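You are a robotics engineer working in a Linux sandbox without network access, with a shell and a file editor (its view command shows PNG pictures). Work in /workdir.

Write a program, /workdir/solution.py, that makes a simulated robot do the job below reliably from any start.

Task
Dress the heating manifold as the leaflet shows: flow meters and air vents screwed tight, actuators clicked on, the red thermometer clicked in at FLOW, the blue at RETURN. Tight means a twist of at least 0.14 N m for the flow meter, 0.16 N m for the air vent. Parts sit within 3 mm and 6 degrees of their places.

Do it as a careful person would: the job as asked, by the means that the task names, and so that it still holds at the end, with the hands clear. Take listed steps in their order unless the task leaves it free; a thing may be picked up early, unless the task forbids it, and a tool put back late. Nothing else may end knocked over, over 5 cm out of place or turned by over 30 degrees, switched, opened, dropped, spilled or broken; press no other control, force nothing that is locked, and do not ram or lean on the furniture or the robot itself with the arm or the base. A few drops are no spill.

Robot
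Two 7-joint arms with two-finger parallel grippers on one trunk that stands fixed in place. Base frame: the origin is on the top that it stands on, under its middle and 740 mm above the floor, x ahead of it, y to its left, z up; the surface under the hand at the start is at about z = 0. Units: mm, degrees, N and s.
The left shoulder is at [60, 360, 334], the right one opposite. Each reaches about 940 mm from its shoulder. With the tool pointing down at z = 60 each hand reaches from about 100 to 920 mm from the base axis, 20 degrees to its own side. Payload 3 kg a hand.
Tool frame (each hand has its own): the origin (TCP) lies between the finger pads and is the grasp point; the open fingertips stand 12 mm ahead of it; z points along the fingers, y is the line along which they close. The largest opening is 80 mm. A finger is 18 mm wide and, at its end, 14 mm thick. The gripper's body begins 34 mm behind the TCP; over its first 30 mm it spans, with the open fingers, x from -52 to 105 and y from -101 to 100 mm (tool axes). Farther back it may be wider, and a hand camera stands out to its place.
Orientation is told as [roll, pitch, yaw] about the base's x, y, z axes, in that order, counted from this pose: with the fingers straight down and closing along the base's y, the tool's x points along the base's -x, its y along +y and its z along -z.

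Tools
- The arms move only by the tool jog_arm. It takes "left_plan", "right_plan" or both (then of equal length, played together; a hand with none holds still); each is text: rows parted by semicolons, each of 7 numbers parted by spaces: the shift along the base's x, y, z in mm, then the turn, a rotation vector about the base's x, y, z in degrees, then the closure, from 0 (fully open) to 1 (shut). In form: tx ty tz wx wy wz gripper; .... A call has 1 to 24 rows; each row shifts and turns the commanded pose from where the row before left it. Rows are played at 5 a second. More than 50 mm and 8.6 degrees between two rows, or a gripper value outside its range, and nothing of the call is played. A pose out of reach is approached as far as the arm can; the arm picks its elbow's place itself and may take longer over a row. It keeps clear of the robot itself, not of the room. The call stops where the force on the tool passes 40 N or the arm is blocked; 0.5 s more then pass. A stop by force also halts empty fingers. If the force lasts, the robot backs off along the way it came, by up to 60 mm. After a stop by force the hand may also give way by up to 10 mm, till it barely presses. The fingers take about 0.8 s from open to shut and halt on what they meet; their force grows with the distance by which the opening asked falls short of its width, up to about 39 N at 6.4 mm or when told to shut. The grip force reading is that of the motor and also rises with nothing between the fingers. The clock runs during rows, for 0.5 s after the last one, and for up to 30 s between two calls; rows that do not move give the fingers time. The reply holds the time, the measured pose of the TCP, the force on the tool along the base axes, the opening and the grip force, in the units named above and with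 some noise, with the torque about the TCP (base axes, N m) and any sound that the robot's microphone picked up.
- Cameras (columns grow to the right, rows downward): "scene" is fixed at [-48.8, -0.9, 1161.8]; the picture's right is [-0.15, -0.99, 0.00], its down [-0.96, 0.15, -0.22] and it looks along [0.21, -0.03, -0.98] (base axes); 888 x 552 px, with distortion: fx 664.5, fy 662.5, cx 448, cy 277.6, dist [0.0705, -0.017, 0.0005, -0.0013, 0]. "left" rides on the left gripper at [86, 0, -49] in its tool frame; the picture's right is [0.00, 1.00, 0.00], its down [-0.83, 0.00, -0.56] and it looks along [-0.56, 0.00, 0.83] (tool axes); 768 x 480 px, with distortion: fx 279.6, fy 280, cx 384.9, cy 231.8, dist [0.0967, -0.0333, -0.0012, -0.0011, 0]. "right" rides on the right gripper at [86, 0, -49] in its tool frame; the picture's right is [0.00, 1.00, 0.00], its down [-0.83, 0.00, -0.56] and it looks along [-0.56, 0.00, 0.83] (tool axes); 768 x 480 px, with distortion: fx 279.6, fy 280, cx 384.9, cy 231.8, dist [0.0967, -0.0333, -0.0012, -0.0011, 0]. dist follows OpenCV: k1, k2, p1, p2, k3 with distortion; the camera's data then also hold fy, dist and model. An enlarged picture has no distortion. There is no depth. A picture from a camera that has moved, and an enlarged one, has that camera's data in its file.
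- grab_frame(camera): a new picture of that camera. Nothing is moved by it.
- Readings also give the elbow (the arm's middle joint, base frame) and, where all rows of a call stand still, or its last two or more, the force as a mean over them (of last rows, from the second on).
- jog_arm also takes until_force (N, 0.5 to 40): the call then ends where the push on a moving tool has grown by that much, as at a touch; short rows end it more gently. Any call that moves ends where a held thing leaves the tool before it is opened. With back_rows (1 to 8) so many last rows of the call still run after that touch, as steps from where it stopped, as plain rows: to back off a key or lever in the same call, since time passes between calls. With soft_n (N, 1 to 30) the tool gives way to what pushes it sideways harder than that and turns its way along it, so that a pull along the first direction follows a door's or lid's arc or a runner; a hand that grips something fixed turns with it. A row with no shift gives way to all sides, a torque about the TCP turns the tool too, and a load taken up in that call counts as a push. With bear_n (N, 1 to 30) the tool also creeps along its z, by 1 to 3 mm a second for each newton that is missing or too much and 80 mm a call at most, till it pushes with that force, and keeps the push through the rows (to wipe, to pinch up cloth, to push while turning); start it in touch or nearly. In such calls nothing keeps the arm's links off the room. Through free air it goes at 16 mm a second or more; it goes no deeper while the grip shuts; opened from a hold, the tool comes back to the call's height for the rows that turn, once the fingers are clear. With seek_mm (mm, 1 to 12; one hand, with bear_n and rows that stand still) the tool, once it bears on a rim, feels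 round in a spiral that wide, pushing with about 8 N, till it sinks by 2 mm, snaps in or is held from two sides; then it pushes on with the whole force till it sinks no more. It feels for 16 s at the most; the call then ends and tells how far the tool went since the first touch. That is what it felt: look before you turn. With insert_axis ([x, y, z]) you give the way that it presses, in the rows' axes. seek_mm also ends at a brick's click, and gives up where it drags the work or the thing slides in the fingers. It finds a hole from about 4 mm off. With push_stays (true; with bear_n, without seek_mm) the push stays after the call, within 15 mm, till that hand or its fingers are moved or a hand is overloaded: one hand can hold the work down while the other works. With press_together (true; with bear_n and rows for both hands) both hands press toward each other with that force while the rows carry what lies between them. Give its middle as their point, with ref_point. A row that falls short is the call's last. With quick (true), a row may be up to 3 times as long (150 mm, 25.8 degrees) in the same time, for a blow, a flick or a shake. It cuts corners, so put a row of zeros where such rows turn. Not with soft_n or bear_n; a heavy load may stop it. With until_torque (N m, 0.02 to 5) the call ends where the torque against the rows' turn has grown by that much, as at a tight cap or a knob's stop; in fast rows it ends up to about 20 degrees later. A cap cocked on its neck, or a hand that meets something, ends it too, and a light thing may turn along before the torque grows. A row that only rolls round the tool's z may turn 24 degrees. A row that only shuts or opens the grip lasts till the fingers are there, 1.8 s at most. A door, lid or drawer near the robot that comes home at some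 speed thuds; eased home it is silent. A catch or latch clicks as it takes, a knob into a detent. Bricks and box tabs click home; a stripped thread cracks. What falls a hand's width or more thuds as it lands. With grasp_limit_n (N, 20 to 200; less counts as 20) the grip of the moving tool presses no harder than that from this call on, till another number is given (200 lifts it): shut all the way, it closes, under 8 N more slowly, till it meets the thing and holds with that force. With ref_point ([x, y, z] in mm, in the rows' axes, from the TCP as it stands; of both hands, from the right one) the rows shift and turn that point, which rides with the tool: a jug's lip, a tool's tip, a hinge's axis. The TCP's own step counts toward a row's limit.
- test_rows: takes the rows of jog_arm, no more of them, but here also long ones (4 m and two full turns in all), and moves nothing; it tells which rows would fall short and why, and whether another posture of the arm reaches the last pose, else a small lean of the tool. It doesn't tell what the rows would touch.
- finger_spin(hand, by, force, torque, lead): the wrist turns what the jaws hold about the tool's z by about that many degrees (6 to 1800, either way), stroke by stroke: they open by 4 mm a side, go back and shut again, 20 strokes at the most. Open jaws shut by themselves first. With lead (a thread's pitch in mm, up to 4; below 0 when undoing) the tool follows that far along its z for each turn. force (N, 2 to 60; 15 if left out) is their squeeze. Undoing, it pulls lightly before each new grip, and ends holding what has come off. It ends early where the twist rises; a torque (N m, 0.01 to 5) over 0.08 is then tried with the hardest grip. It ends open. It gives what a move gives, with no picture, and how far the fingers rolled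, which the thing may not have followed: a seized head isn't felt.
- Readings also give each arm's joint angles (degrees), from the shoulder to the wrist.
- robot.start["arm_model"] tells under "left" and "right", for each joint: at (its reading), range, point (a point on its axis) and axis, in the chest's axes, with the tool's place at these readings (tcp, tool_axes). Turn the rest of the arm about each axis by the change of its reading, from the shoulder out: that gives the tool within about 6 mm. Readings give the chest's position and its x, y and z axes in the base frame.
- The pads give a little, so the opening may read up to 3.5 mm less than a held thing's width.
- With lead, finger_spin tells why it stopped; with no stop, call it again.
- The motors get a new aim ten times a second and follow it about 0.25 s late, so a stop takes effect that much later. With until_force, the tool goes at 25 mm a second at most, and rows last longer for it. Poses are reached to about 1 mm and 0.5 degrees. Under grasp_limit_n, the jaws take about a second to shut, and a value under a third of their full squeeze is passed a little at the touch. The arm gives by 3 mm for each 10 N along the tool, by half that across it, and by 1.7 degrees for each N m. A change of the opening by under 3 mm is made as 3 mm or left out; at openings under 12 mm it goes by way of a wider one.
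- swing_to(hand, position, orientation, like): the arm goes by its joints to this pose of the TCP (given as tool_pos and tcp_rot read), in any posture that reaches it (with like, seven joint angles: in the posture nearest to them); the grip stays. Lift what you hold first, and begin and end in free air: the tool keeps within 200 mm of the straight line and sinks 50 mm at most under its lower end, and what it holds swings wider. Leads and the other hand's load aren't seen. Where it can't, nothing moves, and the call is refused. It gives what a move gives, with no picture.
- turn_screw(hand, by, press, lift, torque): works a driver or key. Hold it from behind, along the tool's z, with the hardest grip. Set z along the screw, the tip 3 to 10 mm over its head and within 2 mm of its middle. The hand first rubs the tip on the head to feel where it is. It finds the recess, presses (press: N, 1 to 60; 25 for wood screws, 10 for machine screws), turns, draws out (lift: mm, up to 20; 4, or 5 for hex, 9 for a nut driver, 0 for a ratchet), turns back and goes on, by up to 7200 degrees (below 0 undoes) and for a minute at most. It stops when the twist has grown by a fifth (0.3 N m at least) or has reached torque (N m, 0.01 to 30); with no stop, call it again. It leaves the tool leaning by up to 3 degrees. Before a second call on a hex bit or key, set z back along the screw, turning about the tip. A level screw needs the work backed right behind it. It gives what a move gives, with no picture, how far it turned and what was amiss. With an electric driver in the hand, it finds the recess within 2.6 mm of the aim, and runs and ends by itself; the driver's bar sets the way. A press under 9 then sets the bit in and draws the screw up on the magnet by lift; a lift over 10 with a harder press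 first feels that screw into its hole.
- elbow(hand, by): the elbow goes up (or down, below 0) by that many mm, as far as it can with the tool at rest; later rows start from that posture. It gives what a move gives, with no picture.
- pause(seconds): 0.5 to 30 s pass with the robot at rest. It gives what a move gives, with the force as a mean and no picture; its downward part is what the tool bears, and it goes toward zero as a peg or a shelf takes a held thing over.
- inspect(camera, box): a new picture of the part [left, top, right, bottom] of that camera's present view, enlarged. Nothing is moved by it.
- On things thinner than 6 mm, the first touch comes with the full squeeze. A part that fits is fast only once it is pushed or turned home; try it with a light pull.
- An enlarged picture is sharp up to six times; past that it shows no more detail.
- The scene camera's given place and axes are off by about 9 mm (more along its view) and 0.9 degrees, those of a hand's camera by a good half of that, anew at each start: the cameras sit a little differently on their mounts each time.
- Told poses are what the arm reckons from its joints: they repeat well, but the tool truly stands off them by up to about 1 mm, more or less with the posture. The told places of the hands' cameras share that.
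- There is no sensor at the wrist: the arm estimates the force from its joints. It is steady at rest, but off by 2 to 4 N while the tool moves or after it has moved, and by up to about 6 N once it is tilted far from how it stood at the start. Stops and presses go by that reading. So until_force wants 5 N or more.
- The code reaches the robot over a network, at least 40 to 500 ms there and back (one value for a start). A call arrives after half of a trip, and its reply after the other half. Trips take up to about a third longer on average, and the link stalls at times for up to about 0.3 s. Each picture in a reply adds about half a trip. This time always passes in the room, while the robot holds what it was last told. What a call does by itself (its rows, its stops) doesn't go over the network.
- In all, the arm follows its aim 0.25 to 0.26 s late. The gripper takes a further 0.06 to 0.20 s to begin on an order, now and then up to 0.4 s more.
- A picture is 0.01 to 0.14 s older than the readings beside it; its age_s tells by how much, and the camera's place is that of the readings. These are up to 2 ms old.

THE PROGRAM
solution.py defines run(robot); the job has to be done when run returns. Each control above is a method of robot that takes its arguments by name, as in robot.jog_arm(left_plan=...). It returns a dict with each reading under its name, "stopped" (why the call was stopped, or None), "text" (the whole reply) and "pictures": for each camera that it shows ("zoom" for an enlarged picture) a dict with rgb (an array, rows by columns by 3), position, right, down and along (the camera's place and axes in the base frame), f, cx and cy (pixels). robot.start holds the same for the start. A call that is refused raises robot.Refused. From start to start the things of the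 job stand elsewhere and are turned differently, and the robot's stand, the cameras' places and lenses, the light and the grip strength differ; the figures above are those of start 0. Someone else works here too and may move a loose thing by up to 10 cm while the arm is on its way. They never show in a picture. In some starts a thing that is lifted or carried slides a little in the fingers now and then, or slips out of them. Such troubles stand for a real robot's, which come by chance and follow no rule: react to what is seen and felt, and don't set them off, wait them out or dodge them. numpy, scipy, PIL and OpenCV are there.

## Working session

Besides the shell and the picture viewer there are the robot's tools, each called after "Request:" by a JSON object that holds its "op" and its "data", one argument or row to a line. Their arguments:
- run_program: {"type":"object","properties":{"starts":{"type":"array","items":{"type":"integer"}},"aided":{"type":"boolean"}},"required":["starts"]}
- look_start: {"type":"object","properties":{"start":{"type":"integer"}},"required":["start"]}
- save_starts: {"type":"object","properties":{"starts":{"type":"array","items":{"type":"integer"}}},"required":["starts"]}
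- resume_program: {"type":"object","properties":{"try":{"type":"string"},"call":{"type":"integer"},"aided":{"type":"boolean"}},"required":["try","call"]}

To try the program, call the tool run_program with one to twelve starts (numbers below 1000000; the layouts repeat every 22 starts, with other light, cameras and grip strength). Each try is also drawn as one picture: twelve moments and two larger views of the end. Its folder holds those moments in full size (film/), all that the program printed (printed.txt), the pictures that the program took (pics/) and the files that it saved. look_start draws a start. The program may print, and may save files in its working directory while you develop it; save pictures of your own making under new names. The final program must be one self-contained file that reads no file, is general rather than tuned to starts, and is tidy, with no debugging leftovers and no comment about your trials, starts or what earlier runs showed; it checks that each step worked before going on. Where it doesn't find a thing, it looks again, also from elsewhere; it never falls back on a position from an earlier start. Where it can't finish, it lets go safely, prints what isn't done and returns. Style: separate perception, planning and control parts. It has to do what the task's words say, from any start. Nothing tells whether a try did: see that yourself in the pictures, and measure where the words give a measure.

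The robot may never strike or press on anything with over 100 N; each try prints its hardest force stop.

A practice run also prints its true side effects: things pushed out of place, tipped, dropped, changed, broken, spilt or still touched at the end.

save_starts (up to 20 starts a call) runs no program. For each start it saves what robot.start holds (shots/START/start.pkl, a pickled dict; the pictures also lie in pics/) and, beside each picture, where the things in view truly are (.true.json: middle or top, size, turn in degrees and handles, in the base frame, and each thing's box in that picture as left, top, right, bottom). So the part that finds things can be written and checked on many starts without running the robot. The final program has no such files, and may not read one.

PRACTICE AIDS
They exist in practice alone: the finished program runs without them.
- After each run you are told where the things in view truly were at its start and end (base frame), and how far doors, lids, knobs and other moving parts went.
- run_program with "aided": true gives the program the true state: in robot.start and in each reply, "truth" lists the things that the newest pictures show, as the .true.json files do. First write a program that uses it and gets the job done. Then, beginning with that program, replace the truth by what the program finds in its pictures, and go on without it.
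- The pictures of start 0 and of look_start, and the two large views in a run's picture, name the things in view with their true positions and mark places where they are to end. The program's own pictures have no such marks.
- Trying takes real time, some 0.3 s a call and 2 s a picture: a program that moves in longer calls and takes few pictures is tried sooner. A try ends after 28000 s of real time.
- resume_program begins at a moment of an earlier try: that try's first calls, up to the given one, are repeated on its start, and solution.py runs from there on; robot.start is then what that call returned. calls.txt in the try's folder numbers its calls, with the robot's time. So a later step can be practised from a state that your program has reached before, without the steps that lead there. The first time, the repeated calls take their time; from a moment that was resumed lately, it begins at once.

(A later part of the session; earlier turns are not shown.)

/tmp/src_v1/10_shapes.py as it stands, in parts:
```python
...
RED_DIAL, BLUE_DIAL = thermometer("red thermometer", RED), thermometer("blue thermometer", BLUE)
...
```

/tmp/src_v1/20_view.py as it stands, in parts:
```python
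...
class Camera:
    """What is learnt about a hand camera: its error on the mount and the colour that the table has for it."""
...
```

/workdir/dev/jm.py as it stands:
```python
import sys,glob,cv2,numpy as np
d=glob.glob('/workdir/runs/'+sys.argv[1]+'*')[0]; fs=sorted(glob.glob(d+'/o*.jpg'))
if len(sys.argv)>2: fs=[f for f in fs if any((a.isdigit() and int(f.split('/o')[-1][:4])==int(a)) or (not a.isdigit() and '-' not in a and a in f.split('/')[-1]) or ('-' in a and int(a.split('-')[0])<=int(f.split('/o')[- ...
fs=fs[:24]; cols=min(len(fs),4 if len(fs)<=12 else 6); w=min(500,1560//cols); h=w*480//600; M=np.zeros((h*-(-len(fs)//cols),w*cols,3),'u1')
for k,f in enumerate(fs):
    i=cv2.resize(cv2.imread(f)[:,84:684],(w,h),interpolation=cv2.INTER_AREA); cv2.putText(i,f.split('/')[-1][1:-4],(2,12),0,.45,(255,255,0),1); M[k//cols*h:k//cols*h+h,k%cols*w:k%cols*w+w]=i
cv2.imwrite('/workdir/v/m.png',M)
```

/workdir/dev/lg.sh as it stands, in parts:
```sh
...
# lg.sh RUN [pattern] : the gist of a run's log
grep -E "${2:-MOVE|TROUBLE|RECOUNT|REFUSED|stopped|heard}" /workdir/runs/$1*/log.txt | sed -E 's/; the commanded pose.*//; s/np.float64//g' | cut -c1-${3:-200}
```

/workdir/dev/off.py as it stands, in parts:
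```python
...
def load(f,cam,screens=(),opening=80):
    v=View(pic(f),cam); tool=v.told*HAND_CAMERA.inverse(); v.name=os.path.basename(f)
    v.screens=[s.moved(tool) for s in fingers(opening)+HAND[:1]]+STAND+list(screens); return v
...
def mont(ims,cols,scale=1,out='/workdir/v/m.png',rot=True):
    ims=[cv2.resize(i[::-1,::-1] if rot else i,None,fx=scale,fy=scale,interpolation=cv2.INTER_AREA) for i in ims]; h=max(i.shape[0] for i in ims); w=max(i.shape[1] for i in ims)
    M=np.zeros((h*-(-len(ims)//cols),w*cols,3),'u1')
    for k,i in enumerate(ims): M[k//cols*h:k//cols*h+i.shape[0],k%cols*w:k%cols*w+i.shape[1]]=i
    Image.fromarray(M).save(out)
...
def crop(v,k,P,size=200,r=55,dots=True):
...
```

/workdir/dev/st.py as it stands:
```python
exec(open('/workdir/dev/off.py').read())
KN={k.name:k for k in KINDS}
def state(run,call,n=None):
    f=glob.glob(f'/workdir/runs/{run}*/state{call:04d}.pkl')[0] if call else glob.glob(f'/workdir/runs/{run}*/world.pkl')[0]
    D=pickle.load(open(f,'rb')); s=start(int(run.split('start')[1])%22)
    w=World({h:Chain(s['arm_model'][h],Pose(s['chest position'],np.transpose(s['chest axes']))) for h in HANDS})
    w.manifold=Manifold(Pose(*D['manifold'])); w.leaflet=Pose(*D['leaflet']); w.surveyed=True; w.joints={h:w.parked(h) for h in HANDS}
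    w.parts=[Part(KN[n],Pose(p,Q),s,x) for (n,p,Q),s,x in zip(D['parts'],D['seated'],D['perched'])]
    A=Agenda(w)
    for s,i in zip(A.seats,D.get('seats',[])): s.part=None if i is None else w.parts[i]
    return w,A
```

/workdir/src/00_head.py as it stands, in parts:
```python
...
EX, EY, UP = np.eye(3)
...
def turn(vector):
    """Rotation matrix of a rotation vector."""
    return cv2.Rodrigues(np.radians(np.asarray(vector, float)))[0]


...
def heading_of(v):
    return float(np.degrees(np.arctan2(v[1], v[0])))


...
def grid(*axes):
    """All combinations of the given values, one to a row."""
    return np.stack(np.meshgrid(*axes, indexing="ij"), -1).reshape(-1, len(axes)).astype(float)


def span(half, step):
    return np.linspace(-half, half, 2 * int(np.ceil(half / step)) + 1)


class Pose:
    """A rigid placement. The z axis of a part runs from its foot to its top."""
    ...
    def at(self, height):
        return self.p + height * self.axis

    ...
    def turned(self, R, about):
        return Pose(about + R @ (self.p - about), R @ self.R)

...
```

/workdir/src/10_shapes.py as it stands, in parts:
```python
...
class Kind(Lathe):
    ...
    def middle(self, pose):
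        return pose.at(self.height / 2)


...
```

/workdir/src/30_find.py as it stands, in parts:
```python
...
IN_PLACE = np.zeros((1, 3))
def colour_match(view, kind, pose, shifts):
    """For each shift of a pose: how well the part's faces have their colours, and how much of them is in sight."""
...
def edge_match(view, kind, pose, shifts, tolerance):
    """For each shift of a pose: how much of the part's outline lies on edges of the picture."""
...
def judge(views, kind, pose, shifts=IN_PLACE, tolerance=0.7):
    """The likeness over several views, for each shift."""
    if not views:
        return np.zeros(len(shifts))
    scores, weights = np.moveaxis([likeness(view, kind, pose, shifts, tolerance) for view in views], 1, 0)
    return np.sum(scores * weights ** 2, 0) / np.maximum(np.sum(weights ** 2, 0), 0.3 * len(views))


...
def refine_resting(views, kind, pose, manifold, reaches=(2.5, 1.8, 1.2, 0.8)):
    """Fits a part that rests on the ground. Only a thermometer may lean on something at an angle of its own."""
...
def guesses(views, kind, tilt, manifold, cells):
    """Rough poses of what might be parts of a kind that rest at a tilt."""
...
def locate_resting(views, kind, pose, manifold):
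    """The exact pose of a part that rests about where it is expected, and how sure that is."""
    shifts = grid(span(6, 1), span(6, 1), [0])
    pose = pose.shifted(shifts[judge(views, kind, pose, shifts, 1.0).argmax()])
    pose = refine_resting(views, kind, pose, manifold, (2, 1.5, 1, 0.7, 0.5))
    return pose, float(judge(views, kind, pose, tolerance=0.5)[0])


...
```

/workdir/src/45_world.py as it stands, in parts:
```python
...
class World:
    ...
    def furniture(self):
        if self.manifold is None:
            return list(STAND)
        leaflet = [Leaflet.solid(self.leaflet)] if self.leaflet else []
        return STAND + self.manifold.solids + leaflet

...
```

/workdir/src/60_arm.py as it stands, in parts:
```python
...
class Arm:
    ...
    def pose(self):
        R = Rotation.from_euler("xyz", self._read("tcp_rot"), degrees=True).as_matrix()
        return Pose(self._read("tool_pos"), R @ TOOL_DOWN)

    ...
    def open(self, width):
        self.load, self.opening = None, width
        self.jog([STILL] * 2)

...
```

View /workdir/v/m.png

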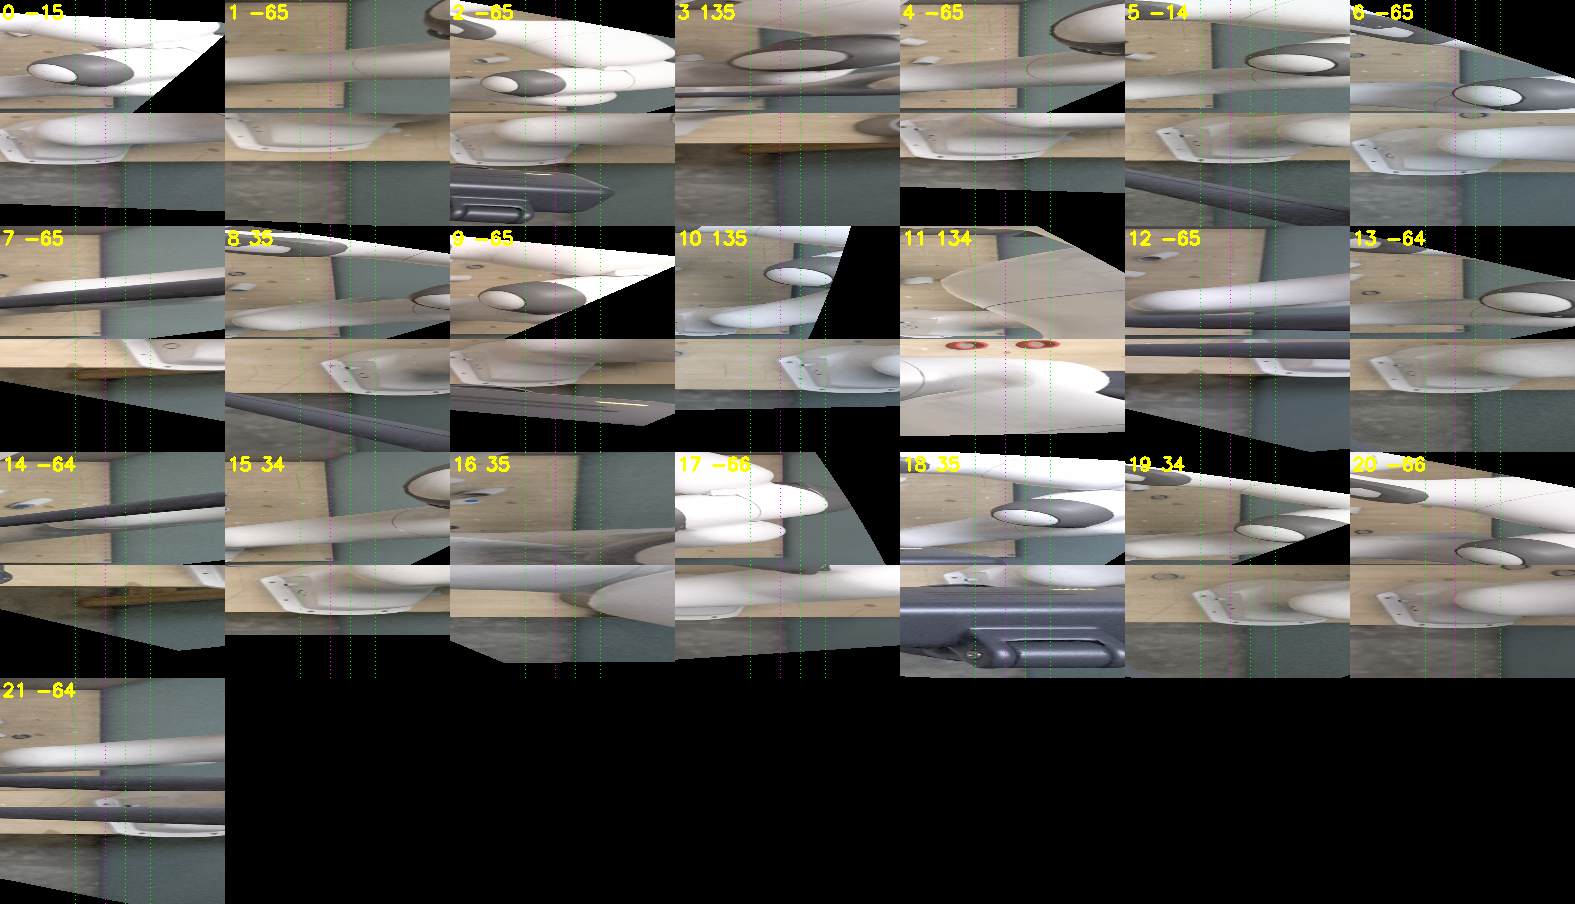

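```bash
cd /workdir && dev/L 035_start27 262 272 400; dev/L 035_start27 1392 1400 400;  dev/L 035_start27 1530 1540 400; grep -h "robot's body\|would meet" runs/035*/log.txt | sed -E 's/; the commanded pose.*//' | cut -c1-330 | head -40
```

```text
[262]   swing_to r  t=549 [475.3 285.3 199.4] F [-1.3  1.4 -1.6] w 15.0 q7 96.1 T 0.1 
[263]   swing_to r  t=551 [466.3 245.6 147.1] F [0.  0.1 0.3] w 15.0 q7 44.9 T 0.13 
[264]   swing_to r  t=553 [447.8 236.5 119.6] F [0.2 1.3 0.3] w 15.0 q7 -6.2 T 0.03 
[265]   swing_to r  t=555 [423.5 252.6 109.8] F [0.1 3.  0.4] w 15.0 q7 -45.9 T 0.04 
[266]   jog_arm r  t=556 [423.6 252.5 109.8] F [0.3 3.  0.5] w 15.0 q7 -45.8 T 0.04 
[267]   locate_held d=[0.3 0.3 0.1] ang=[ 0.1 -0.1  0.2] s=0.89
[268] * jog_arm r  t=557 [423.4 252.9  84.2] F [-0.9  2.4  0.2] w 15.0 q7 -45.2 T 0.03 right hand out of reach, approached as far as the arm can: row 2 (row 2: the arm would meet the robot's body; short by 15.0 mm and 0.0 degrees)
[269] * jog_arm r  t=558 [423.4 252.9  84.3] F [-0.7  2.3  0.1] w 15.0 q7 -45.2 T 0.04 right hand out of reach, approached as far as the arm can: row 1 (row 1: the arm would meet the robot's body; short by 15.0 mm and 0.0 degrees)
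[269] TROUBLE the right arm does not get to its place
[270]   jog_arm r  t=559 [422.6 252.3 109.1] F [0.  2.3 0.6] w 15.0 q7 -46.2 T 0.2 
[271]   swing_to r  t=560 [422.5 252.1 199.5] F [-0.2  0.9 -0.5] w 15.0 q7 -51.5 T 0.15 
[272]   swing_to r  t=562 [446.4 236.4 131.2] F [-0.6  1.9  1.9] w 15.0 q7 3.9 T 0.1 
[1392] * swing_to r  t=2618 [ 347.5 -502.7  220. ] F [-0.7  0.  -0.5] w 30.9 q7 -4.4 T 0.0 the right wrist leant on something, up to 16 N | hardest press of base, trunk or arm so far: 65 N
[1393] * swing_to r  t=2619 [ 435.2 -293.8  382.5] F [-0.7 -0.6  0.3] w 30.9 q7 -0.1 T 0.0 hardest press of base, trunk or arm so far: 65 N
[1394] * swing_to r  t=2622 [516.4  53.4 241.3] F [ 0.8  0.9 -0.1] w 30.9 q7 -29.2 T -0.21 hardest press of base, trunk or arm so far: 65 N
[1395] * swing_to r  t=2624 [400.3 233.7 105. ] F [-1.6  2.3  0.9] w 30.9 q7 -44.1 T 0.08 hardest press of base, trunk or arm so far: 65 N
[1396] * swing_to r  t=2625 [375.5 252.9  83.5] F [-0.7  0.3  0.6] w 30.9 q7 -46.2 T 0.16 hardest press of base, trunk or arm so far: 65 N
[1397] * jog_arm r  t=2626 [375.5 252.9  83.6] F [-0.7  0.3  0.8] w 30.9 q7 -46.2 T 0.14 hardest press of base, trunk or arm so far: 65 N
[1398]   locate_held d=[-0.7 -0.   3.7] ang=[-0.1 -0.5 -0.1] s=0.90
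[1399] * jog_arm r  t=2628 [374.5 253.7  64.7] F [-1.2  1.9  1.2] w 30.9 q7 -45.6 T 0.04 right hand out of reach, approached as far as the arm can: row 2 (row 2: the arm would meet the robot's body; short by 19.0 mm and 0.0 degrees) | hardest press of base, trunk or arm so far: 65 N
[1400] * jog_arm r  t=2628 [374.4 253.7  64.9] F [-1.3  1.9  1.3] w 30.9 q7 -45.6 T 0.06 right hand out of reach, approached as far as the arm can: row 1 (row 1: the arm would meet the robot's body; short by 19.0 mm and 0.0 degrees) | hardest press of base, trunk or arm so far: 65 N
[1400] TROUBLE the right arm does not get to its place
[1530] * swing_to l  t=2836 [ 515.8 -132.7  247.7] F [-0.3 -2.4  0.5] w 39.6 q7 37.9 T 0.21 hardest press of base, trunk or arm so far: 130 N
[1531] * swing_to l  t=2839 [435.2 294.1 382.4] F [ 1.  -3.   0.1] w 39.6 q7 0.0 T 0.13 hardest press of base, trunk or arm so far: 130 N
[1532] * swing_to l  t=2841 [482.3 253.5 102. ] F [ 1.2 -2.8  0.2] w 39.6 q7 20.8 T -0.23 hardest press of base, trunk or arm so far: 130 N
[1533] * jog_arm l  t=2842 [482.3 253.7 101.6] F [ 0.4 -3.8  1.2] w 39.6 q7 20.7 T -0.2 hardest press of base, trunk or arm so far: 130 N
[1534]   locate_held d=[-0.9 -0.3  0.9] ang=[ 0.  -0.2  0. ] s=0.91
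[1535] * jog_arm l  t=2844 [481.4 254.6  66.5] F [-9.1 -3.8 16. ] w 39.6 q7 15.6 T 0.01 hardest press of base, trunk or arm so far: 130 N
[1536] * jog_arm l  t=2845 [481.4 255.   65.7] F [-17.6  -4.9  29.4] w 39.6 q7 15.2 T 0.37 hardest press of base, trunk or arm so far: 130 N
[1536] TROUBLE the left arm does not get to its place
[1537] * jog_arm l  t=2846 [481.9 254.3  94.7] F [-2.5 -5.1 -0.3] w 39.6 q7 22.9 T -0.19 hardest press of base, trunk or arm so far: 130 N
[1538] * swing_to l  t=2848 [434.3 293.9 382. ] F [ 1.3 -2.9 -0.5] w 39.6 q7 0.1 T 0.01 hardest press of base, trunk or arm so far: 130 N
[1539] * swing_to l  t=2851 [ 448.  -239.2  184.4] F [ 0.9 -1.5  0.7] w 0.0 q7 47.9 T 0.14 heard: thud | hardest press of base, trunk or arm so far: 130 N | stopped (left hand): the held thing left the tool
[1539] TROUBLE the actuator slipped out of the fingers
[1540] * jog_arm l  t=2853 [ 448.  -239.1  184.3] F [ 0.9 -1.5  0.8] w 45.6 q7 47.9 T 0.12 hardest press of base, trunk or arm so far: 130 N
[59] * jog_arm l {'until_force': 8} t=113 [ 219.6 -373.7   49.6] F [ 0.7  2.1 -1.5] w 77.0 q7 50.4 T -0.22 left hand out of reach, approached as far as the arm can: row 2 (row 2: the arm would meet the robot's body; short by 13.0 mm and 0.0 degrees)
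[268] * jog_arm r  t=557 [423.4 252.9  84.2] F [-0.9  2.4  0.2] w 15.0 q7 -45.2 T 0.03 right hand out of reach, approached as far as the arm can: row 2 (row 2: the arm would meet the robot's body; short by 15.0 mm and 0.0 degrees)
[269] * jog_arm r  t=558 [423.4 252.9  84.3] F [-0.7  2.3  0.1] w 15.0 q7 -45.2 T 0.04 right hand out of reach, approached as far as the arm can: row 1 (row 1: the arm would meet the robot's body; short by 15.0 mm and 0.0 degrees)
[1313] * jog_arm r {'until_force': 12} t=2487 [372.6 252.4  41.5] F [-0.8  3.1 -1.1] w 31.5 q7 -45.0 T -0.15 right hand out of reach, approached as far as the arm can: row 1 (row 1: the arm would meet the robot's body; short by 24.0 mm and 0.0 degrees) | hardest press of base, trunk or arm so far: 65 N
[1345] * jog_arm r {'until_force': 12} t=2538 [372.2 253.   39.7] F [-0.1  3.2 -0.6] w 30.9 q7 -45.2 T -0.08 right hand out of reach, approached as far as the arm can: row 1 (row 1: the arm would meet the robot's body; short by 22.0 mm and 0.0 degrees) | hardest press of base, trunk or arm so far: 65 N
[1399] * jog_arm r  t=2628 [374.5 253.7  64.7] F [-1.2  1.9  1.2] w 30.9 q7 -45.6 T 0.04 right hand out of reach, approached as far as the arm can: row 2 (row 2: the arm would meet the robot's body; short by 19.0 mm and 0.0 degrees) | hardest press of base, trunk or arm so far: 65 N
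[1400] * jog_arm r  t=2628 [374.4 253.7  64.9] F [-1.3  1.9  1.3] w 30.9 q7 -45.6 T 0.06 right hand out of reach, approached as far as the arm can: row 1 (row 1: the arm would meet the robot's body; short by 19.0 mm and 0.0 degrees) | hardest press of base, trunk or arm so far: 65 N
[97] * jog_arm l {'until_force': 14} t=163 [ 190.2 -262.6   44.3] F [ 1.2 -0.6  1.2] w 35.2 q7 51.0 T -0.28 left hand out of reach, approached as far as the arm can: row 2 (row 2: the arm would meet the robot's body; short by 28.0 mm and 0.0 degrees)
```

```bash
cd /workdir && dev/L 035_start27 742 800 250
```

```text
[742]   locate_fitted locking collar d=[ 0.1 -0.2 -0.3] ang=0.3 s=0.65
[742] MOVE red thermometer ~ left pinch27 [455.  -72.9  12.9] tilt 47 -> [480.  250.   13.6] cost 0.7 0.3 cpu 86
[743]   jog_arm l  t=1597 [ 374.8 -165.7  190.3] F [ 0.  -3.5  2.1] w 77.7 q7 -59.3 T -0.02 
[744]   swing_to l  t=1600 [455.2 -95.  105.1] F [-0.7 -4.5  1.9] w 77.7 q7 -129.6 T 0.06 
[745]   jog_arm l  t=1601 [455.2 -95.  105.3] F [-0.8 -4.5  1.8] w 77.7 q7 -129.5 T 0.06 
[746]   locate_resting red thermometer d=[-0.6 -0.  -0.2] ang=0.5 s=0.80
[747]   jog_arm l  t=1602 [454.4 -94.6  96.7] F [-0.7 -2.2  3.1] w 77.7 q7 -129.8 T 0.12 
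[748] * jog_arm l {'until_force': 14} t=1605 [454.6 -94.1  39.7] F [ 0.4 -4.   2.5] w 77.7 q7 -129.2 T 0.11 
[749] * jog_arm l {'grasp_limit_n': 200} t=1607 [455.7 -96.   44.4] F [-0.1 -3.2  7.8] w 15.0 q7 -129.4 T -0.11 
[750]   jog_arm l  t=1608 [454.5 -94.8 100.4] F [ 1.9 -0.4 -1.9] w 12.9 q7 -129.0 T -0.07 
[751]   swing_to l  t=1610 [516.6 181.4 186.5] F [ 3.4 -2.5  0.4] w 12.9 q7 -87.6 T 0.08 
[752]   swing_to l  t=1611 [502.  250.3 199.9] F [ 1.5 -2.9 -0.1] w 12.9 q7 -76.2 T -0.03 
[753]   swing_to l  t=1612 [502.6 250.2 105.7] F [ 0.9 -2.3  2.4] w 12.9 q7 -76.8 T 0.07 
[754]   jog_arm l  t=1613 [502.4 250.2 105.7] F [ 0.8 -2.3  2.4] w 12.9 q7 -76.8 T 0.07 
[755]   jog_arm l  t=1614 [501.9 250.1  65.6] F [ 0.8 -3.4  1.1] w 12.9 q7 -76.7 T 0.17 
[756] * jog_arm l {'until_force': 12} t=1616 [503.5 250.   48.1] F [ 0.1 -2.7  0.3] w 12.9 q7 -76.5 T 0.03 stopped in row 2 (left hand): the force on the tool changed by as much as was asked
[757]   jog_arm l  t=1618 [503.4 250.1  47.9] F [ 0.  -2.6  0. ] w 77.4 q7 -76.6 T 0.03 
[758]   jog_arm l  t=1619 [503.6 250.  105.2] F [ 1.7 -2.5  0.9] w 77.4 q7 -76.5 T 0.02 
[759]   locate_resting red thermometer d=[-1.4 -5.1  0. ] ang=6.4 s=0.09
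[760]   swing_to l  t=1621 [483.8 243.6 176.1] F [ 0.6 -0.5  0.8] w 77.4 q7 -28.3 T 0.08 
[761]   jog_arm l  t=1622 [483.8 243.7 175.9] F [ 0.6 -0.5  0.8] w 77.4 q7 -28.4 T 0.1 
[763]   swing_to l  t=1624 [485.8 253.3 176.5] F [ 1.2 -2.9  1.3] w 77.4 q7 28.0 T -0.13 
[764]   jog_arm l  t=1625 [485.7 253.2 176.5] F [ 1.2 -2.9  1.4] w 77.4 q7 27.8 T -0.14 
[765] RECOUNT gone [] new [('red thermometer', [500.0, 250.0, 20.0], 90)] missing [] cpu 88
[765] MOVE red thermometer at FLOW left h25 t60 s0 r0 [499.6 250.1  20. ] tilt 90 -> [374.6  53.7  84.1] cost 0.2 0.3 cpu 88
[766]   jog_arm l  t=1628 [485.7 253.3 176.5] F [ 1.3 -2.9  1.3] w 53.4 q7 27.8 T -0.14 
[767]   swing_to l  t=1633 [509.8 250.4  87.6] F [ 3.1 -3.   1.3] w 53.4 q7 -172.4 T 0.0 
[768]   jog_arm l  t=1634 [509.8 250.4  87.6] F [ 3.1 -3.   1.4] w 53.4 q7 -172.4 T -0.01 
[769]   locate_resting red thermometer d=[-6. -6.  0.] ang=0.0 s=0.00
[769] TROUBLE the red thermometer is not where it was expected
[770]   swing_to l  t=1638 [513.5 244.6 176.4] F [ 1.7 -3.4  1.2] w 53.4 q7 -29.5 T -0.14 
[771]   jog_arm l  t=1639 [513.4 244.6 176.4] F [ 1.7 -3.3  1.2] w 53.4 q7 -29.6 T -0.14 
[773]   swing_to l  t=1642 [515.7 254.5 176.2] F [ 1.1 -2.4 -0.1] w 53.4 q7 28.6 T -0.03 
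[774]   jog_arm l  t=1642 [515.8 254.5 176.3] F [ 1.  -2.4 -0.1] w 53.4 q7 28.5 T -0.04 
[775] RECOUNT gone [] new [('red thermometer', [453.0, 289.0, 20.0], 90)] missing [] cpu 89
[775] MOVE red thermometer at FLOW left h25 t60 s0 r0 [453.2 288.5  20. ] tilt 90 -> [374.6  53.7  84.1] cost 0.5 0.3 cpu 89
[776]   jog_arm l  t=1644 [515.7 254.5 176.3] F [ 1.1 -2.3 -0.1] w 53.4 q7 28.5 T -0.03 
[777]   swing_to l  t=1648 [476.7 278.  110.1] F [ 1.7 -5.4  0.1] w 53.4 q7 -97.9 T -0.08 
[778]   swing_to l  t=1650 [454.5 299.1  87.8] F [ 2.1 -2.6  0.9] w 53.4 q7 -145.4 T -0.1 
[779]   jog_arm l  t=1651 [455.  298.9  87.7] F [ 2.6 -3.2  0.2] w 53.4 q7 -145.3 T -0.14 
[780]   locate_resting red thermometer d=[-0.1  0.7  0. ] ang=0.8 s=0.53
[781]   jog_arm l  t=1652 [455.4 299.8  79.6] F [ 2.2 -3.   1.4] w 53.4 q7 -146.7 T -0.18 
[782] * jog_arm l {'until_force': 14} t=1655 [455.3 299.5  22.8] F [ 1.9 -4.1  0.9] w 53.4 q7 -155.3 T 0.0 
[783] * jog_arm l {'grasp_limit_n': 200} t=1657 [455.3 299.5  22.8] F [ 1.9 -4.1  0.9] w 38.7 q7 -155.3 T -0.01 
[784]   jog_arm l  t=1658 [455.  299.7  87.8] F [ 0.5 -3.5 -1.5] w 38.7 q7 -145.4 T -0.1 
[785]   swing_to l  t=1661 [425.  128.9 127. ] F [ 1.3 -2.4 -0.7] w 38.7 q7 -35.6 T -0.22 
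[786]   swing_to l  t=1664 [376.9  54.5 160.8] F [ 2.5 -1.2  0.3] w 38.7 q7 27.1 T -0.32 
[787]   jog_arm l  t=1664 [377.   54.8 161. ] F [ 2.4 -1.2  0.4] w 38.7 q7 27.1 T -0.32 
[788]   locate_held d=[ 0.6 -0.2 -0.9] ang=[-0.  -4.3 -0. ] s=0.46
[789]   locate_guide d=[0. 0. 0.]
[790] * jog_arm l {'until_force': 16} t=1668 [376.4  55.1 117.8] F [-0.3 -2.4  0.3] w 38.7 q7 23.6 T -0.17 
[791]   jog_arm l  t=1669 [376.3  55.1 117.7] F [-0.3 -2.4  0.3] w 38.7 q7 23.6 T -0.16 
[792] * jog_arm l {'bear_n': 8} t=1672 [376.8  55.1 103.4] F [ 0.4 -1.2  1.6] w 38.7 q7 22.7 T -0.05 
[793] * jog_arm l {'bear_n': 16} t=1674 [376.6  55.1  95.7] F [-1.7 -2.6 15. ] w 38.7 q7 22.2 T -0.32 
[794] * jog_arm l {'bear_n': 27} t=1676 [376.7  54.9  94.9] F [-3.5  0.4 26.6] w 38.7 q7 22.3 T -0.12 
[795] TROUBLE jog_arm was refused: 34 is not a number from 1 to 30
[795]   jog_arm l  t=1678 [376.6  55.2 152.8] F [ 1.7 -2.8  1.4] w 38.7 q7 26.0 T -0.43 
[796]   swing_to l  t=1681 [441.8 175.4 107.3] F [ 1.1 -4.6 -1. ] w 38.7 q7 -68.9 T -0.23 
[797]   swing_to l  t=1684 [454.8 299.1  87.6] F [ 2.6 -4.7 -0.4] w 38.7 q7 -144.4 T -0.13 
[798]   jog_arm l  t=1684 [454.9 299.   87.8] F [ 2.5 -4.1 -0.2] w 38.7 q7 -144.4 T -0.04 
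[799] * jog_arm l {'until_force': 10} t=1688 [455.7 299.8  23.1] F [ 1.4 -6.1  1.2] w 38.7 q7 -155.0 T -0.06 
[800]   jog_arm l  t=1689 [455.4 300.   22.1] F [ 0.2 -4.9  0.3] w 53.7 q7 -155.2 T 0.12 
```

```bash
cd /workdir && python3 dev/jm.py 035_start27 746 759 780 788 789 821 822 855 856 889 1187 1188 1181 1186; ls runs/035_start27/o11[5-9]*; dev/L 035_start27 1173 1222 200
```

```text
runs/035_start27/o1158_resting.jpg
runs/035_start27/o1173_resting.jpg
runs/035_start27/o1181_resting.jpg
runs/035_start27/o1189_held.jpg
runs/035_start27/o1190_guide.jpg
runs/035_start27/o1197_fitted.jpg
[1173]   locate_resting red thermometer d=[-1.7 -4.   0. ] ang=0.1 s=0.92
[1173] MOVE red thermometer at FLOW right h25 t60 s0 r0 [278.3 246.   20. ] tilt 90 -> [374.6  53.7  84.1] cost 0.2 0.1 cpu 110
[1174]   jog_arm r  t=2273 [280.4 250.4  91.4] F [ 0.8  1.6 -1.4] w 53.7 q7 -29.9 T -0.07 
[1175]   swing_to r  t=2274 [350.4 274.7 115. ] F [ 1.4  2.8 -1.3] w 53.7 q7 -55.7 T -0.2 
[1176]   swing_to r  t=2276 [398.3 262.5 117.9] F [-0.3  2.4 -0.1] w 53.7 q7 -81.2 T -0.14 
[1177]   swing_to r  t=2277 [393.6 229.5  92.7] F [-0.4  1.7  1.5] w 53.7 q7 -117.3 T 0.1 
[1178]   swing_to r  t=2279 [338.3 232.4  79.9] F [-0.5 -0.3 -0.4] w 53.7 q7 -142.4 T -0.06 
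[1179]   swing_to r  t=2280 [286.  253.8  87.8] F [-0.3 -1.9 -0.1] w 53.7 q7 -161.4 T -0.05 
[1180]   jog_arm r  t=2281 [285.2 253.9  88.1] F [ 0.5 -0.5 -0.3] w 53.7 q7 -161.3 T -0.16 
[1181]   locate_resting red thermometer d=[0.2 0.4 0. ] ang=0.1 s=0.65
[1182]   jog_arm r  t=2282 [285.7 254.   79.4] F [ 0.7 -0.2  0.5] w 53.7 q7 -161.3 T 0.03 
[1183] * jog_arm r {'until_force': 14} t=2285 [285.6 254.   22.8] F [-0.4 -1.2  1.1] w 53.7 q7 -161.6 T 0.04 
[1184] * jog_arm r {'grasp_limit_n': 200} t=2286 [286.1 253.9  22.7] F [-0.5 -0.8  0.6] w 39.0 q7 -161.9 T 0.03 
[1185]   jog_arm r  t=2288 [286.1 253.6  87.4] F [-0.6 -1.6 -0.3] w 39.0 q7 -161.6 T -0.27 
[1186]   swing_to r  t=2292 [363.8  93.2 141.5] F [ 0.  -1.4  1.1] w 39.0 q7 -27.9 T -0.2 
[1187]   swing_to r  t=2294 [376.2  55.4 160.6] F [-0.7 -1.5 -0.8] w 39.0 q7 3.3 T -0.1 
[1188]   jog_arm r  t=2294 [376.3  55.5 160.7] F [-0.6 -1.7 -0.7] w 39.0 q7 3.3 T -0.08 
[1189]   locate_held d=[ 0.5 -0.7  0.3] ang=[-0.1  0.2 -0.1] s=0.96
[1190]   locate_guide d=[0. 0. 0.]
[1191] * jog_arm r {'until_force': 16} t=2298 [376.2  56.4 118.4] F [ 0.  -2.1  0.4] w 39.0 q7 3.2 T 0.0 
[1192]   jog_arm r  t=2299 [376.2  56.4 118.5] F [ 0.  -2.2  0.4] w 39.0 q7 3.2 T -0.01 
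[1193] * jog_arm r {'bear_n': 8} t=2302 [376.4  56.6 102.2] F [ 1.1 -3.9  1. ] w 39.0 q7 3.2 T -0.23 
[1194] * jog_arm r {'bear_n': 16} t=2304 [376.2  56.7  94.7] F [-3.8 -6.3 13.5] w 39.0 q7 3.2 T 0.0 heard: snap
[1195]   jog_arm r  t=2306 [376.1  56.6  94.6] F [-1.4 -3.   0.7] w 54.0 q7 3.2 T 0.01 
[1196]   jog_arm r  t=2307 [375.9  56.3 156.8] F [-1.3 -3.2  1.4] w 54.0 q7 3.6 T -0.15 
[1197]   locate_fitted red thermometer d=[0.  0.  0.4] ang=0.3 s=0.96
[1197] MOVE blue thermometer at RETURN left h28 t0 s0 r0 [464.8  32.9  22. ] tilt 0 -> [284.6  53.6  84.1] cost 0.6 0.1 cpu 112
[1198]   swing_to r  t=2310 [546.7 -22.3 431.4] F [0.3 0.3 0. ] w 54.0 q7 -31.5 T 0.02 
[1199]   swing_to r  t=2311 [ 559.  -169.2  677.5] F [ 0.3  2.2 -0.4] w 54.0 q7 -58.8 T -0.21 
[1200]   swing_to r  t=2313 [ 385.  -331.4  915.6] F [0.6 2.  0.7] w 54.0 q7 -90.0 T -0.23 
[1201]   jog_arm l  t=2315 [385.4 388.3 915.1] F [-0.5 -3.6 -0.1] w 54.3 q7 -90.5 T 0.17 
[1202]   swing_to l  t=2316 [617.4 220.3 588.6] F [ 0.1 -1.7  0.3] w 54.3 q7 -99.1 T 0.11 
[1203]   swing_to l  t=2318 [534.6  47.8 201.6] F [ 0.8 -1.7  1.3] w 54.3 q7 -108.1 T 0.03 
[1204]   swing_to l  t=2320 [464.8  33.1 103.4] F [ 1.4 -3.6  4.4] w 54.3 q7 -110.3 T -0.04 
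[1205]   jog_arm l  t=2320 [465.1  33.4 103.7] F [ 1.7 -3.3  4.8] w 54.3 q7 -110.3 T -0.03 
[1206]   locate_resting blue thermometer d=[-0.1 -0.3  0. ] ang=0.0 s=0.96
[1207]   jog_arm l  t=2322 [465.1  33.1  95.4] F [ 0.5 -3.4  2.8] w 54.3 q7 -110.2 T 0.16 
[1208] * jog_arm l {'until_force': 14} t=2326 [464.8  32.6  37.6] F [ 0.5 -3.4  1.7] w 54.3 q7 -109.3 T 0.24 
[1209] * jog_arm l {'grasp_limit_n': 200} t=2327 [464.8  32.6  37.5] F [ 0.5 -3.4  1.7] w 38.7 q7 -109.3 T 0.24 
[1210]   jog_arm l  t=2328 [464.8  32.9 102.7] F [ 1.2 -1.  -0.4] w 38.7 q7 -109.6 T -0.06 
[1211]   swing_to l  t=2330 [465.6  32.7 200.3] F [ 1.5 -1.1  0.6] w 38.7 q7 -110.6 T 0.12 
[1212]   swing_to l  t=2331 [284.2  53.1 165.8] F [ 3.  -1.2  0.5] w 38.7 q7 -114.6 T 0.1 
[1213]   jog_arm l  t=2332 [284.7  53.5 166.3] F [ 1.1 -1.2  0.9] w 38.7 q7 -114.6 T 0.04 
[1214]   locate_held d=[-0.4 -0.9 -0.4] ang=[-0.1 -0.2  0. ] s=0.91
[1215]   locate_guide d=[0.1 0.6 0. ]
[1216] * jog_arm l {'until_force': 16} t=2335 [284.8  53.4 124.1] F [ 2.5 -2.5  3.7] w 38.7 q7 -114.3 T 0.14 
[1217]   jog_arm l  t=2336 [284.8  53.4 124.2] F [ 2.4 -2.6  3.7] w 38.7 q7 -114.3 T 0.14 
[1218] * jog_arm l {'bear_n': 8} t=2340 [285.1  53.3 111. ] F [ 2.1 -1.6  6.3] w 38.7 q7 -114.1 T 0.1 
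[1219] * jog_arm l {'bear_n': 16} t=2342 [284.9  53.2 103.2] F [-0.5  1.6 15.2] w 38.7 q7 -114.0 T 0.11 
[1220] * jog_arm l {'bear_n': 27} t=2344 [284.7  53.2  99.4] F [-5.1  5.6 28.6] w 38.7 q7 -113.9 T 0.11 heard: snap
[1221]   jog_arm l  t=2346 [284.6  53.4  99.4] F [ 0.3 -2.5  2.5] w 53.7 q7 -114.0 T 0.06 
[1222]   jog_arm l  t=2347 [284.5  53.3 157.3] F [-0.4 -2.8  2.2] w 53.7 q7 -114.0 T 0.1 
```

View /workdir/v/m.png

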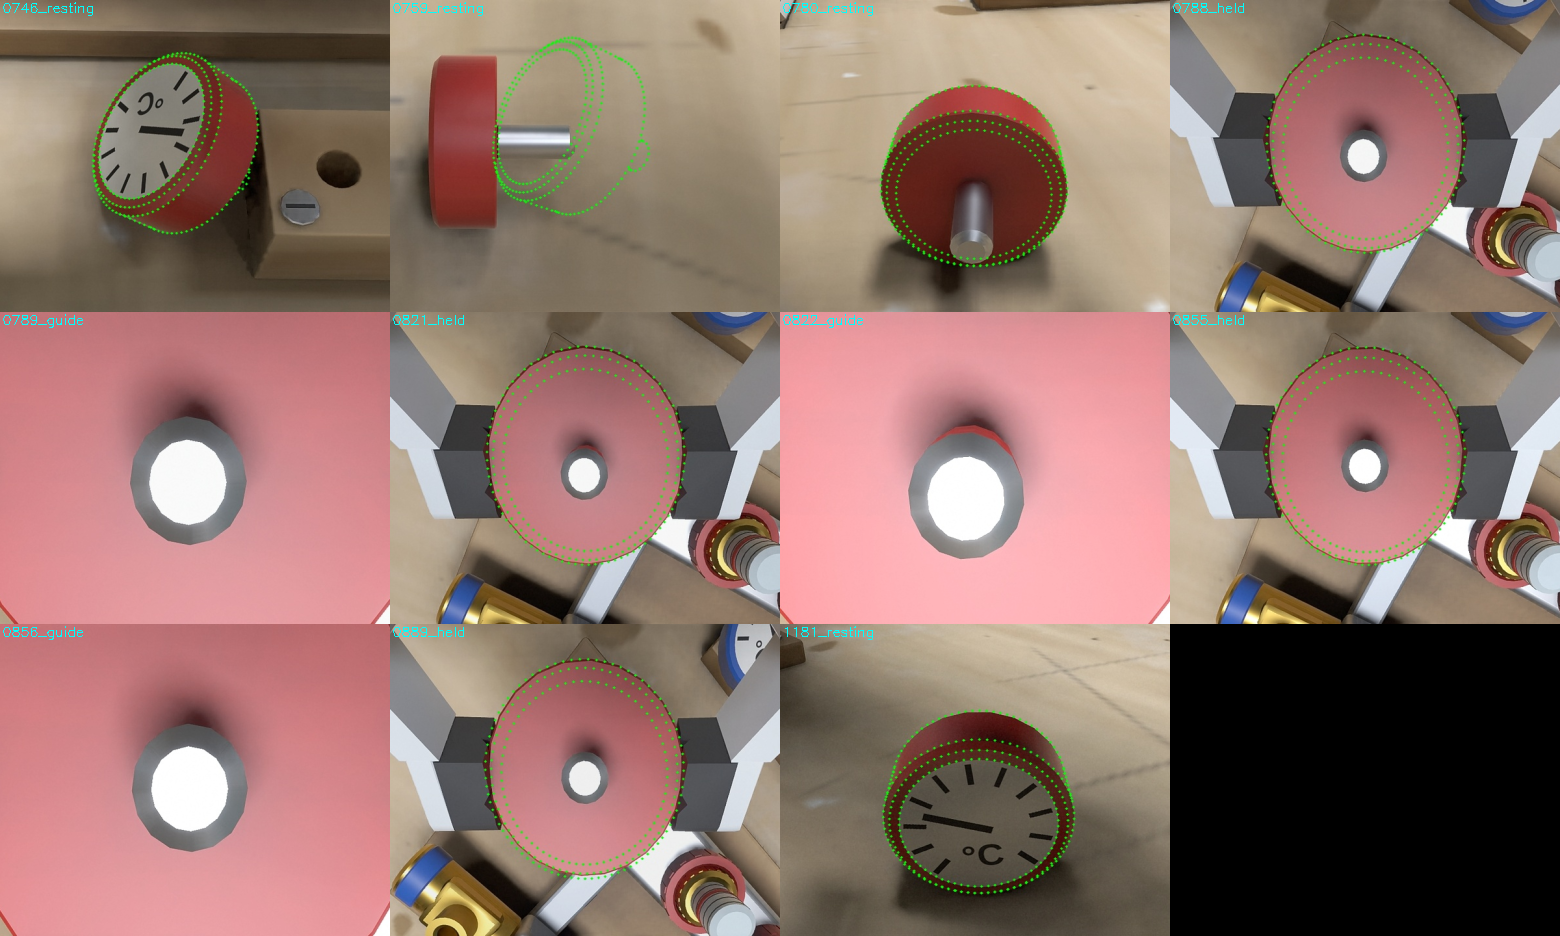

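```bash
cd /workdir && export OMP_NUM_THREADS=1 OPENBLAS_NUM_THREADS=1 && ls runs/035_start27/pics | awk -F_ '$1+0>=760 && $1+0<=790' | tr '\n' ' '; cat >> dev/st.py <<'E'
def cams_of(run,call):
    D=pickle.load(open(glob.glob(f'/workdir/runs/{run}*/state{call:04d}.pkl')[0],'rb')); C={}
    for h,e in D['cams'].items(): c=C[h]=Camera(); c.error=Pose(*e[:2]); c.table=e[2]
    return C
def view_of(run,call,cam,w,opening=60):
    f=[f for f in glob.glob(f'/workdir/runs/{run}*/pics/*.png') if int(os.path.basename(f).split('_')[0])==call][0]
    return load(f,cam,w.furniture(),opening)
E
python3 - <<'E'
exec(open('/workdir/dev/st.py').read())
run='035_start27'; w,A=state(run,775); C=cams_of(run,775)
V=[view_of(run,c,C['left'],w,53) for c in (772,775)]
p=[p for p in w.parts if p.kind is RED_DIAL][0]; k=p.kind
fl=p.pose.turned(turn(180*UP),p.pose.at(25))
ims=[]
for P in (p.pose,fl):
    P2=refine_resting(V,k,P,w.manifold)
    print(heading_of(P2.axis),judge(V,k,P2),[(colour_match(v,k,P2,IN_PLACE),edge_match(v,k,P2,IN_PLACE,.7)) for v in V])
    ims+=[crop(v,k,P2,300,40) for v in V]
cells=grid(453+span(60,3),289+span(60,3),[0]).reshape(41,41,3)
for t in (0,*k.tilts):
    for P in guesses(V,k,t,w.manifold,cells): print(t,k.middle(P),heading_of(P.axis),judge(V,k,refine_resting(V,k,P,w.manifold)))
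Z=view_of(run,780,C['left'],w,53)
for P in (p.pose,fl): 
    P2,s=locate_resting([Z],k,P,w.manifold); print(s,colour_match(Z,k,P2,IN_PLACE),edge_match(Z,k,P2,IN_PLACE,.5)); ims.append(crop(Z,k,P2,300,40))
mont(ims,4)
E
```

```text
768_zoom.json 768_zoom.png 773_zoom.json 773_zoom.png 779_zoom.json 779_zoom.png 787_zoom.json 787_zoom.png 788_zoom.json 788_zoom.png Traceback (most recent call last):
  File "<stdin>", line 3, in <module>
  File "<string>", line 17, in view_of
IndexError: list index out of range
```

View /workdir/v/m.png

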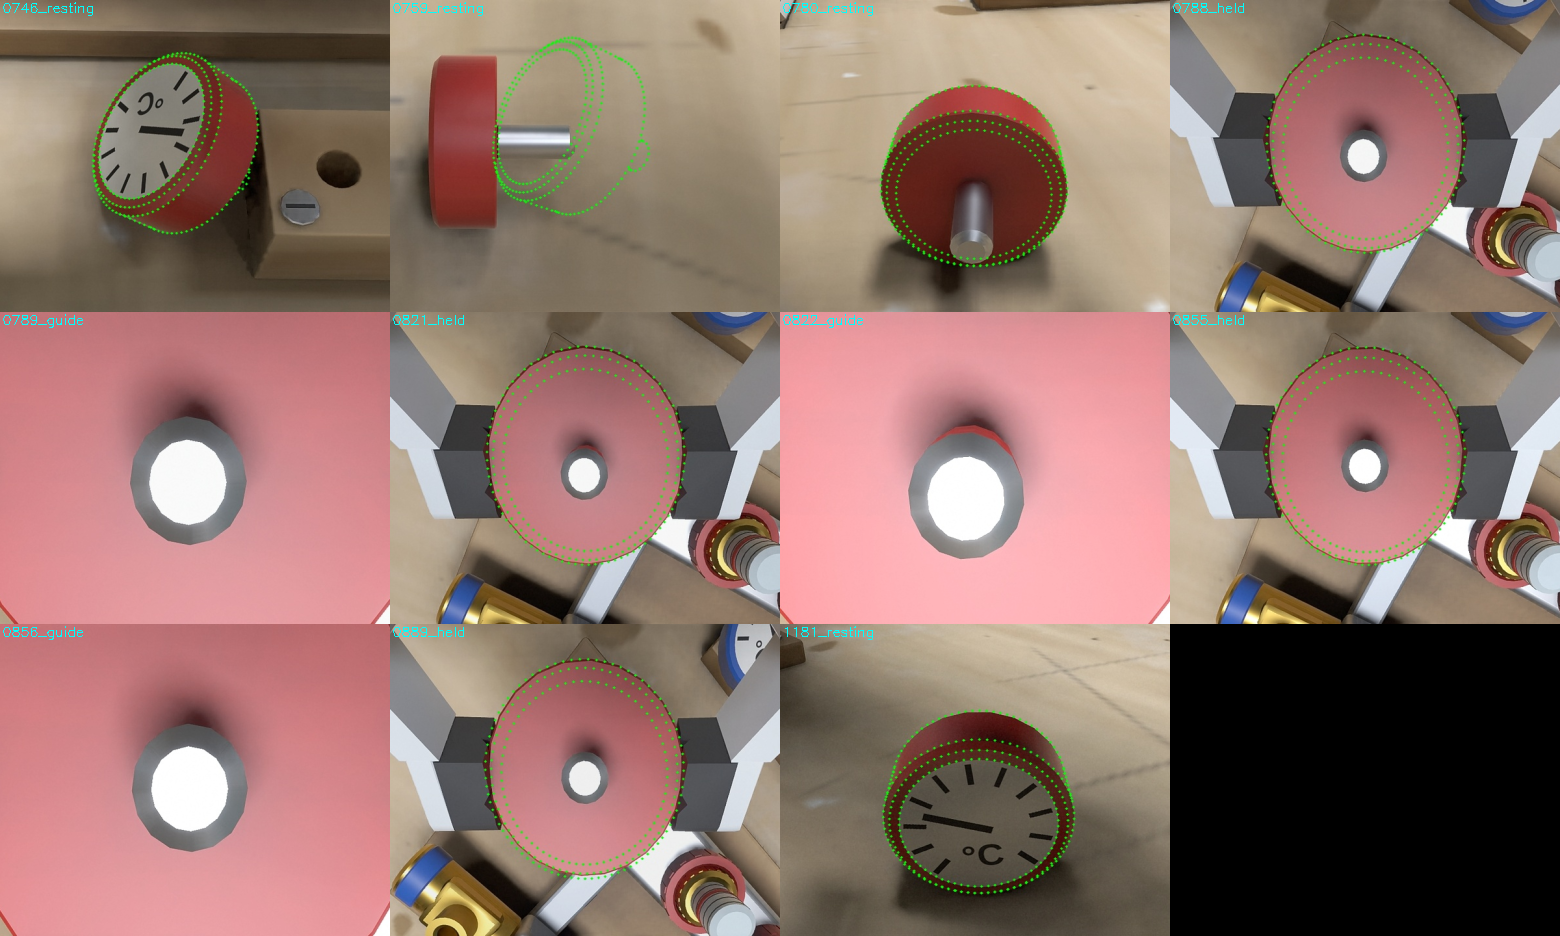

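```bash
cd /workdir && ls runs/035_start27/pics | grep png | sort -n | tr '\n' ' ' | cut -c1-3500; sed -n 766,781p runs/035_start27/calls.txt
```

```text
000_left.png 000_right.png 000_scene.png 005_left.png 008_left.png 012_left.png 015_left.png 019_left.png 020_zoom.png 023_left.png 024_zoom.png 028_left.png 029_zoom.png 034_right.png 037_right.png 041_right.png 044_right.png 048_right.png 049_zoom.png 052_right.png 053_zoom.png 057_right.png 058_zoom.png 068_zoom.png 079_left.png 083_left.png 092_zoom.png 101_zoom.png 102_zoom.png 146_zoom.png 153_zoom.png 165_zoom.png 170_zoom.png 178_zoom.png 188_zoom.png 189_zoom.png 256_zoom.png 265_zoom.png 275_left.png 279_left.png 289_zoom.png 300_zoom.png 314_right.png 318_right.png 323_zoom.png 331_right.png 334_right.png 339_zoom.png 349_zoom.png 354_zoom.png 362_zoom.png 371_zoom.png 372_zoom.png 412_zoom.png 421_zoom.png 433_zoom.png 438_zoom.png 447_zoom.png 452_zoom.png 459_zoom.png 469_zoom.png 470_zoom.png 539_zoom.png 546_zoom.png 553_zoom.png 554_zoom.png 586_zoom.png 592_zoom.png 601_zoom.png 602_zoom.png 646_zoom.png 653_zoom.png 661_zoom.png 662_zoom.png 668_zoom.png 677_zoom.png 685_zoom.png 690_zoom.png 694_zoom.png 703_zoom.png 704_zoom.png 710_zoom.png 717_zoom.png 726_zoom.png 731_zoom.png 736_zoom.png 744_zoom.png 745_zoom.png 751_zoom.png 757_zoom.png 768_zoom.png 773_zoom.png 779_zoom.png 787_zoom.png 788_zoom.png 794_zoom.png 798_zoom.png 811_zoom.png 814_left.png 817_left.png 822_zoom.png 825_left.png 828_left.png 833_zoom.png 841_zoom.png 842_zoom.png 858_left.png 861_left.png 866_zoom.png 875_zoom.png 876_zoom.png 893_left.png 896_left.png 901_zoom.png 909_zoom.png 910_zoom.png 927_left.png 931_left.png 936_zoom.png 944_zoom.png 945_zoom.png 962_left.png 965_left.png 970_zoom.png 978_zoom.png 979_zoom.png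 997_left.png 1000_left.png 1005_zoom.png 1013_zoom.png 1014_zoom.png 1030_left.png 1033_left.png 1038_zoom.png 1046_zoom.png 1047_zoom.png 1065_left.png 1068_left.png 1073_zoom.png 1081_zoom.png 1082_zoom.png 1099_left.png 1102_left.png 1107_zoom.png 1116_zoom.png 1117_zoom.png 1134_left.png 1137_left.png 1142_zoom.png 1152_zoom.png 1157_left.png 1160_left.png 1163_left.png 1166_left.png 1170_left.png 1173_left.png 1176_left.png 1177_zoom.png 1180_left.png 1181_zoom.png 1184_left.png 1185_zoom.png 1189_right.png 1192_right.png 1196_right.png 1199_right.png 1202_right.png 1203_zoom.png 1207_right.png 1208_zoom.png 1211_right.png 1212_zoom.png 1217_zoom.png 1232_zoom.png 1240_zoom.png 1248_zoom.png 1249_zoom.png 1256_zoom.png 1265_zoom.png 1273_zoom.png 1274_zoom.png 1282_zoom.png 1289_zoom.png 1299_zoom.png 1300_zoom.png 1306_zoom.png 1313_zoom.png 1320_zoom.png 1321_zoom.png 1327_zoom.png 1333_zoom.png 1340_zoom.png 1341_zoom.png 1347_zoom.png 1358_zoom.png 1372_zoom.png 1391_zoom.png 1404_zoom.png 1423_zoom.png 1448_zoom.png 1460_zoom.png 1478_zoom.png 1494_zoom.png 1499_zoom.png 1508_zoom.png 1517_zoom.png 1518_zoom.png 1524_zoom.png 1531_zoom.png 1541_zoom.png 1542_zoom.png 1550_zoom.png 1559_zoom.png 1580_left.png 1583_left.png 1588_zoom.png 1597_zoom.png 1607_left.png 1611_left.png 1619_zoom.png 1625_zoom.png 1628_right.png 1632_right.png 1636_zoom.png 1641_zoom.png 1644_right.png 1648_right.png 1652_zoom.png 1657_zoom.png 1660_right.png 1664_right.png 1668_zoom.png 1673_zoom.png 1676_right.png 1680_right.png 1684_zoom.png 1689_zoom.png 1692_right.png 1696_right.png 1700_zoom.png 1705_zoom.png 1708_right.png 1712_right.png 1717_zoom.png 1722_zoom.png 1725_right.png 1729_right.png 1733_zoom.png 1738_zoom.png 1741_right.png 1745_right.png 1749_zoom.png 1754_zoom.png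 1757_right.png 1761_right.png 1765_zoom.png 1770_
766 1627.5 s jog_arm
767 1633.0 s swing_to
768 1633.9 s jog_arm
769 1634.0 s inspect
770 1638.4 s swing_to
771 1639.2 s jog_arm
772 1639.2 s grab_frame
773 1641.5 s swing_to
774 1642.2 s jog_arm
775 1642.3 s grab_frame
776 1644.4 s jog_arm
777 1648.2 s swing_to
778 1650.1 s swing_to
779 1651.1 s jog_arm
780 1651.1 s inspect
781 1652.3 s jog_arm
```

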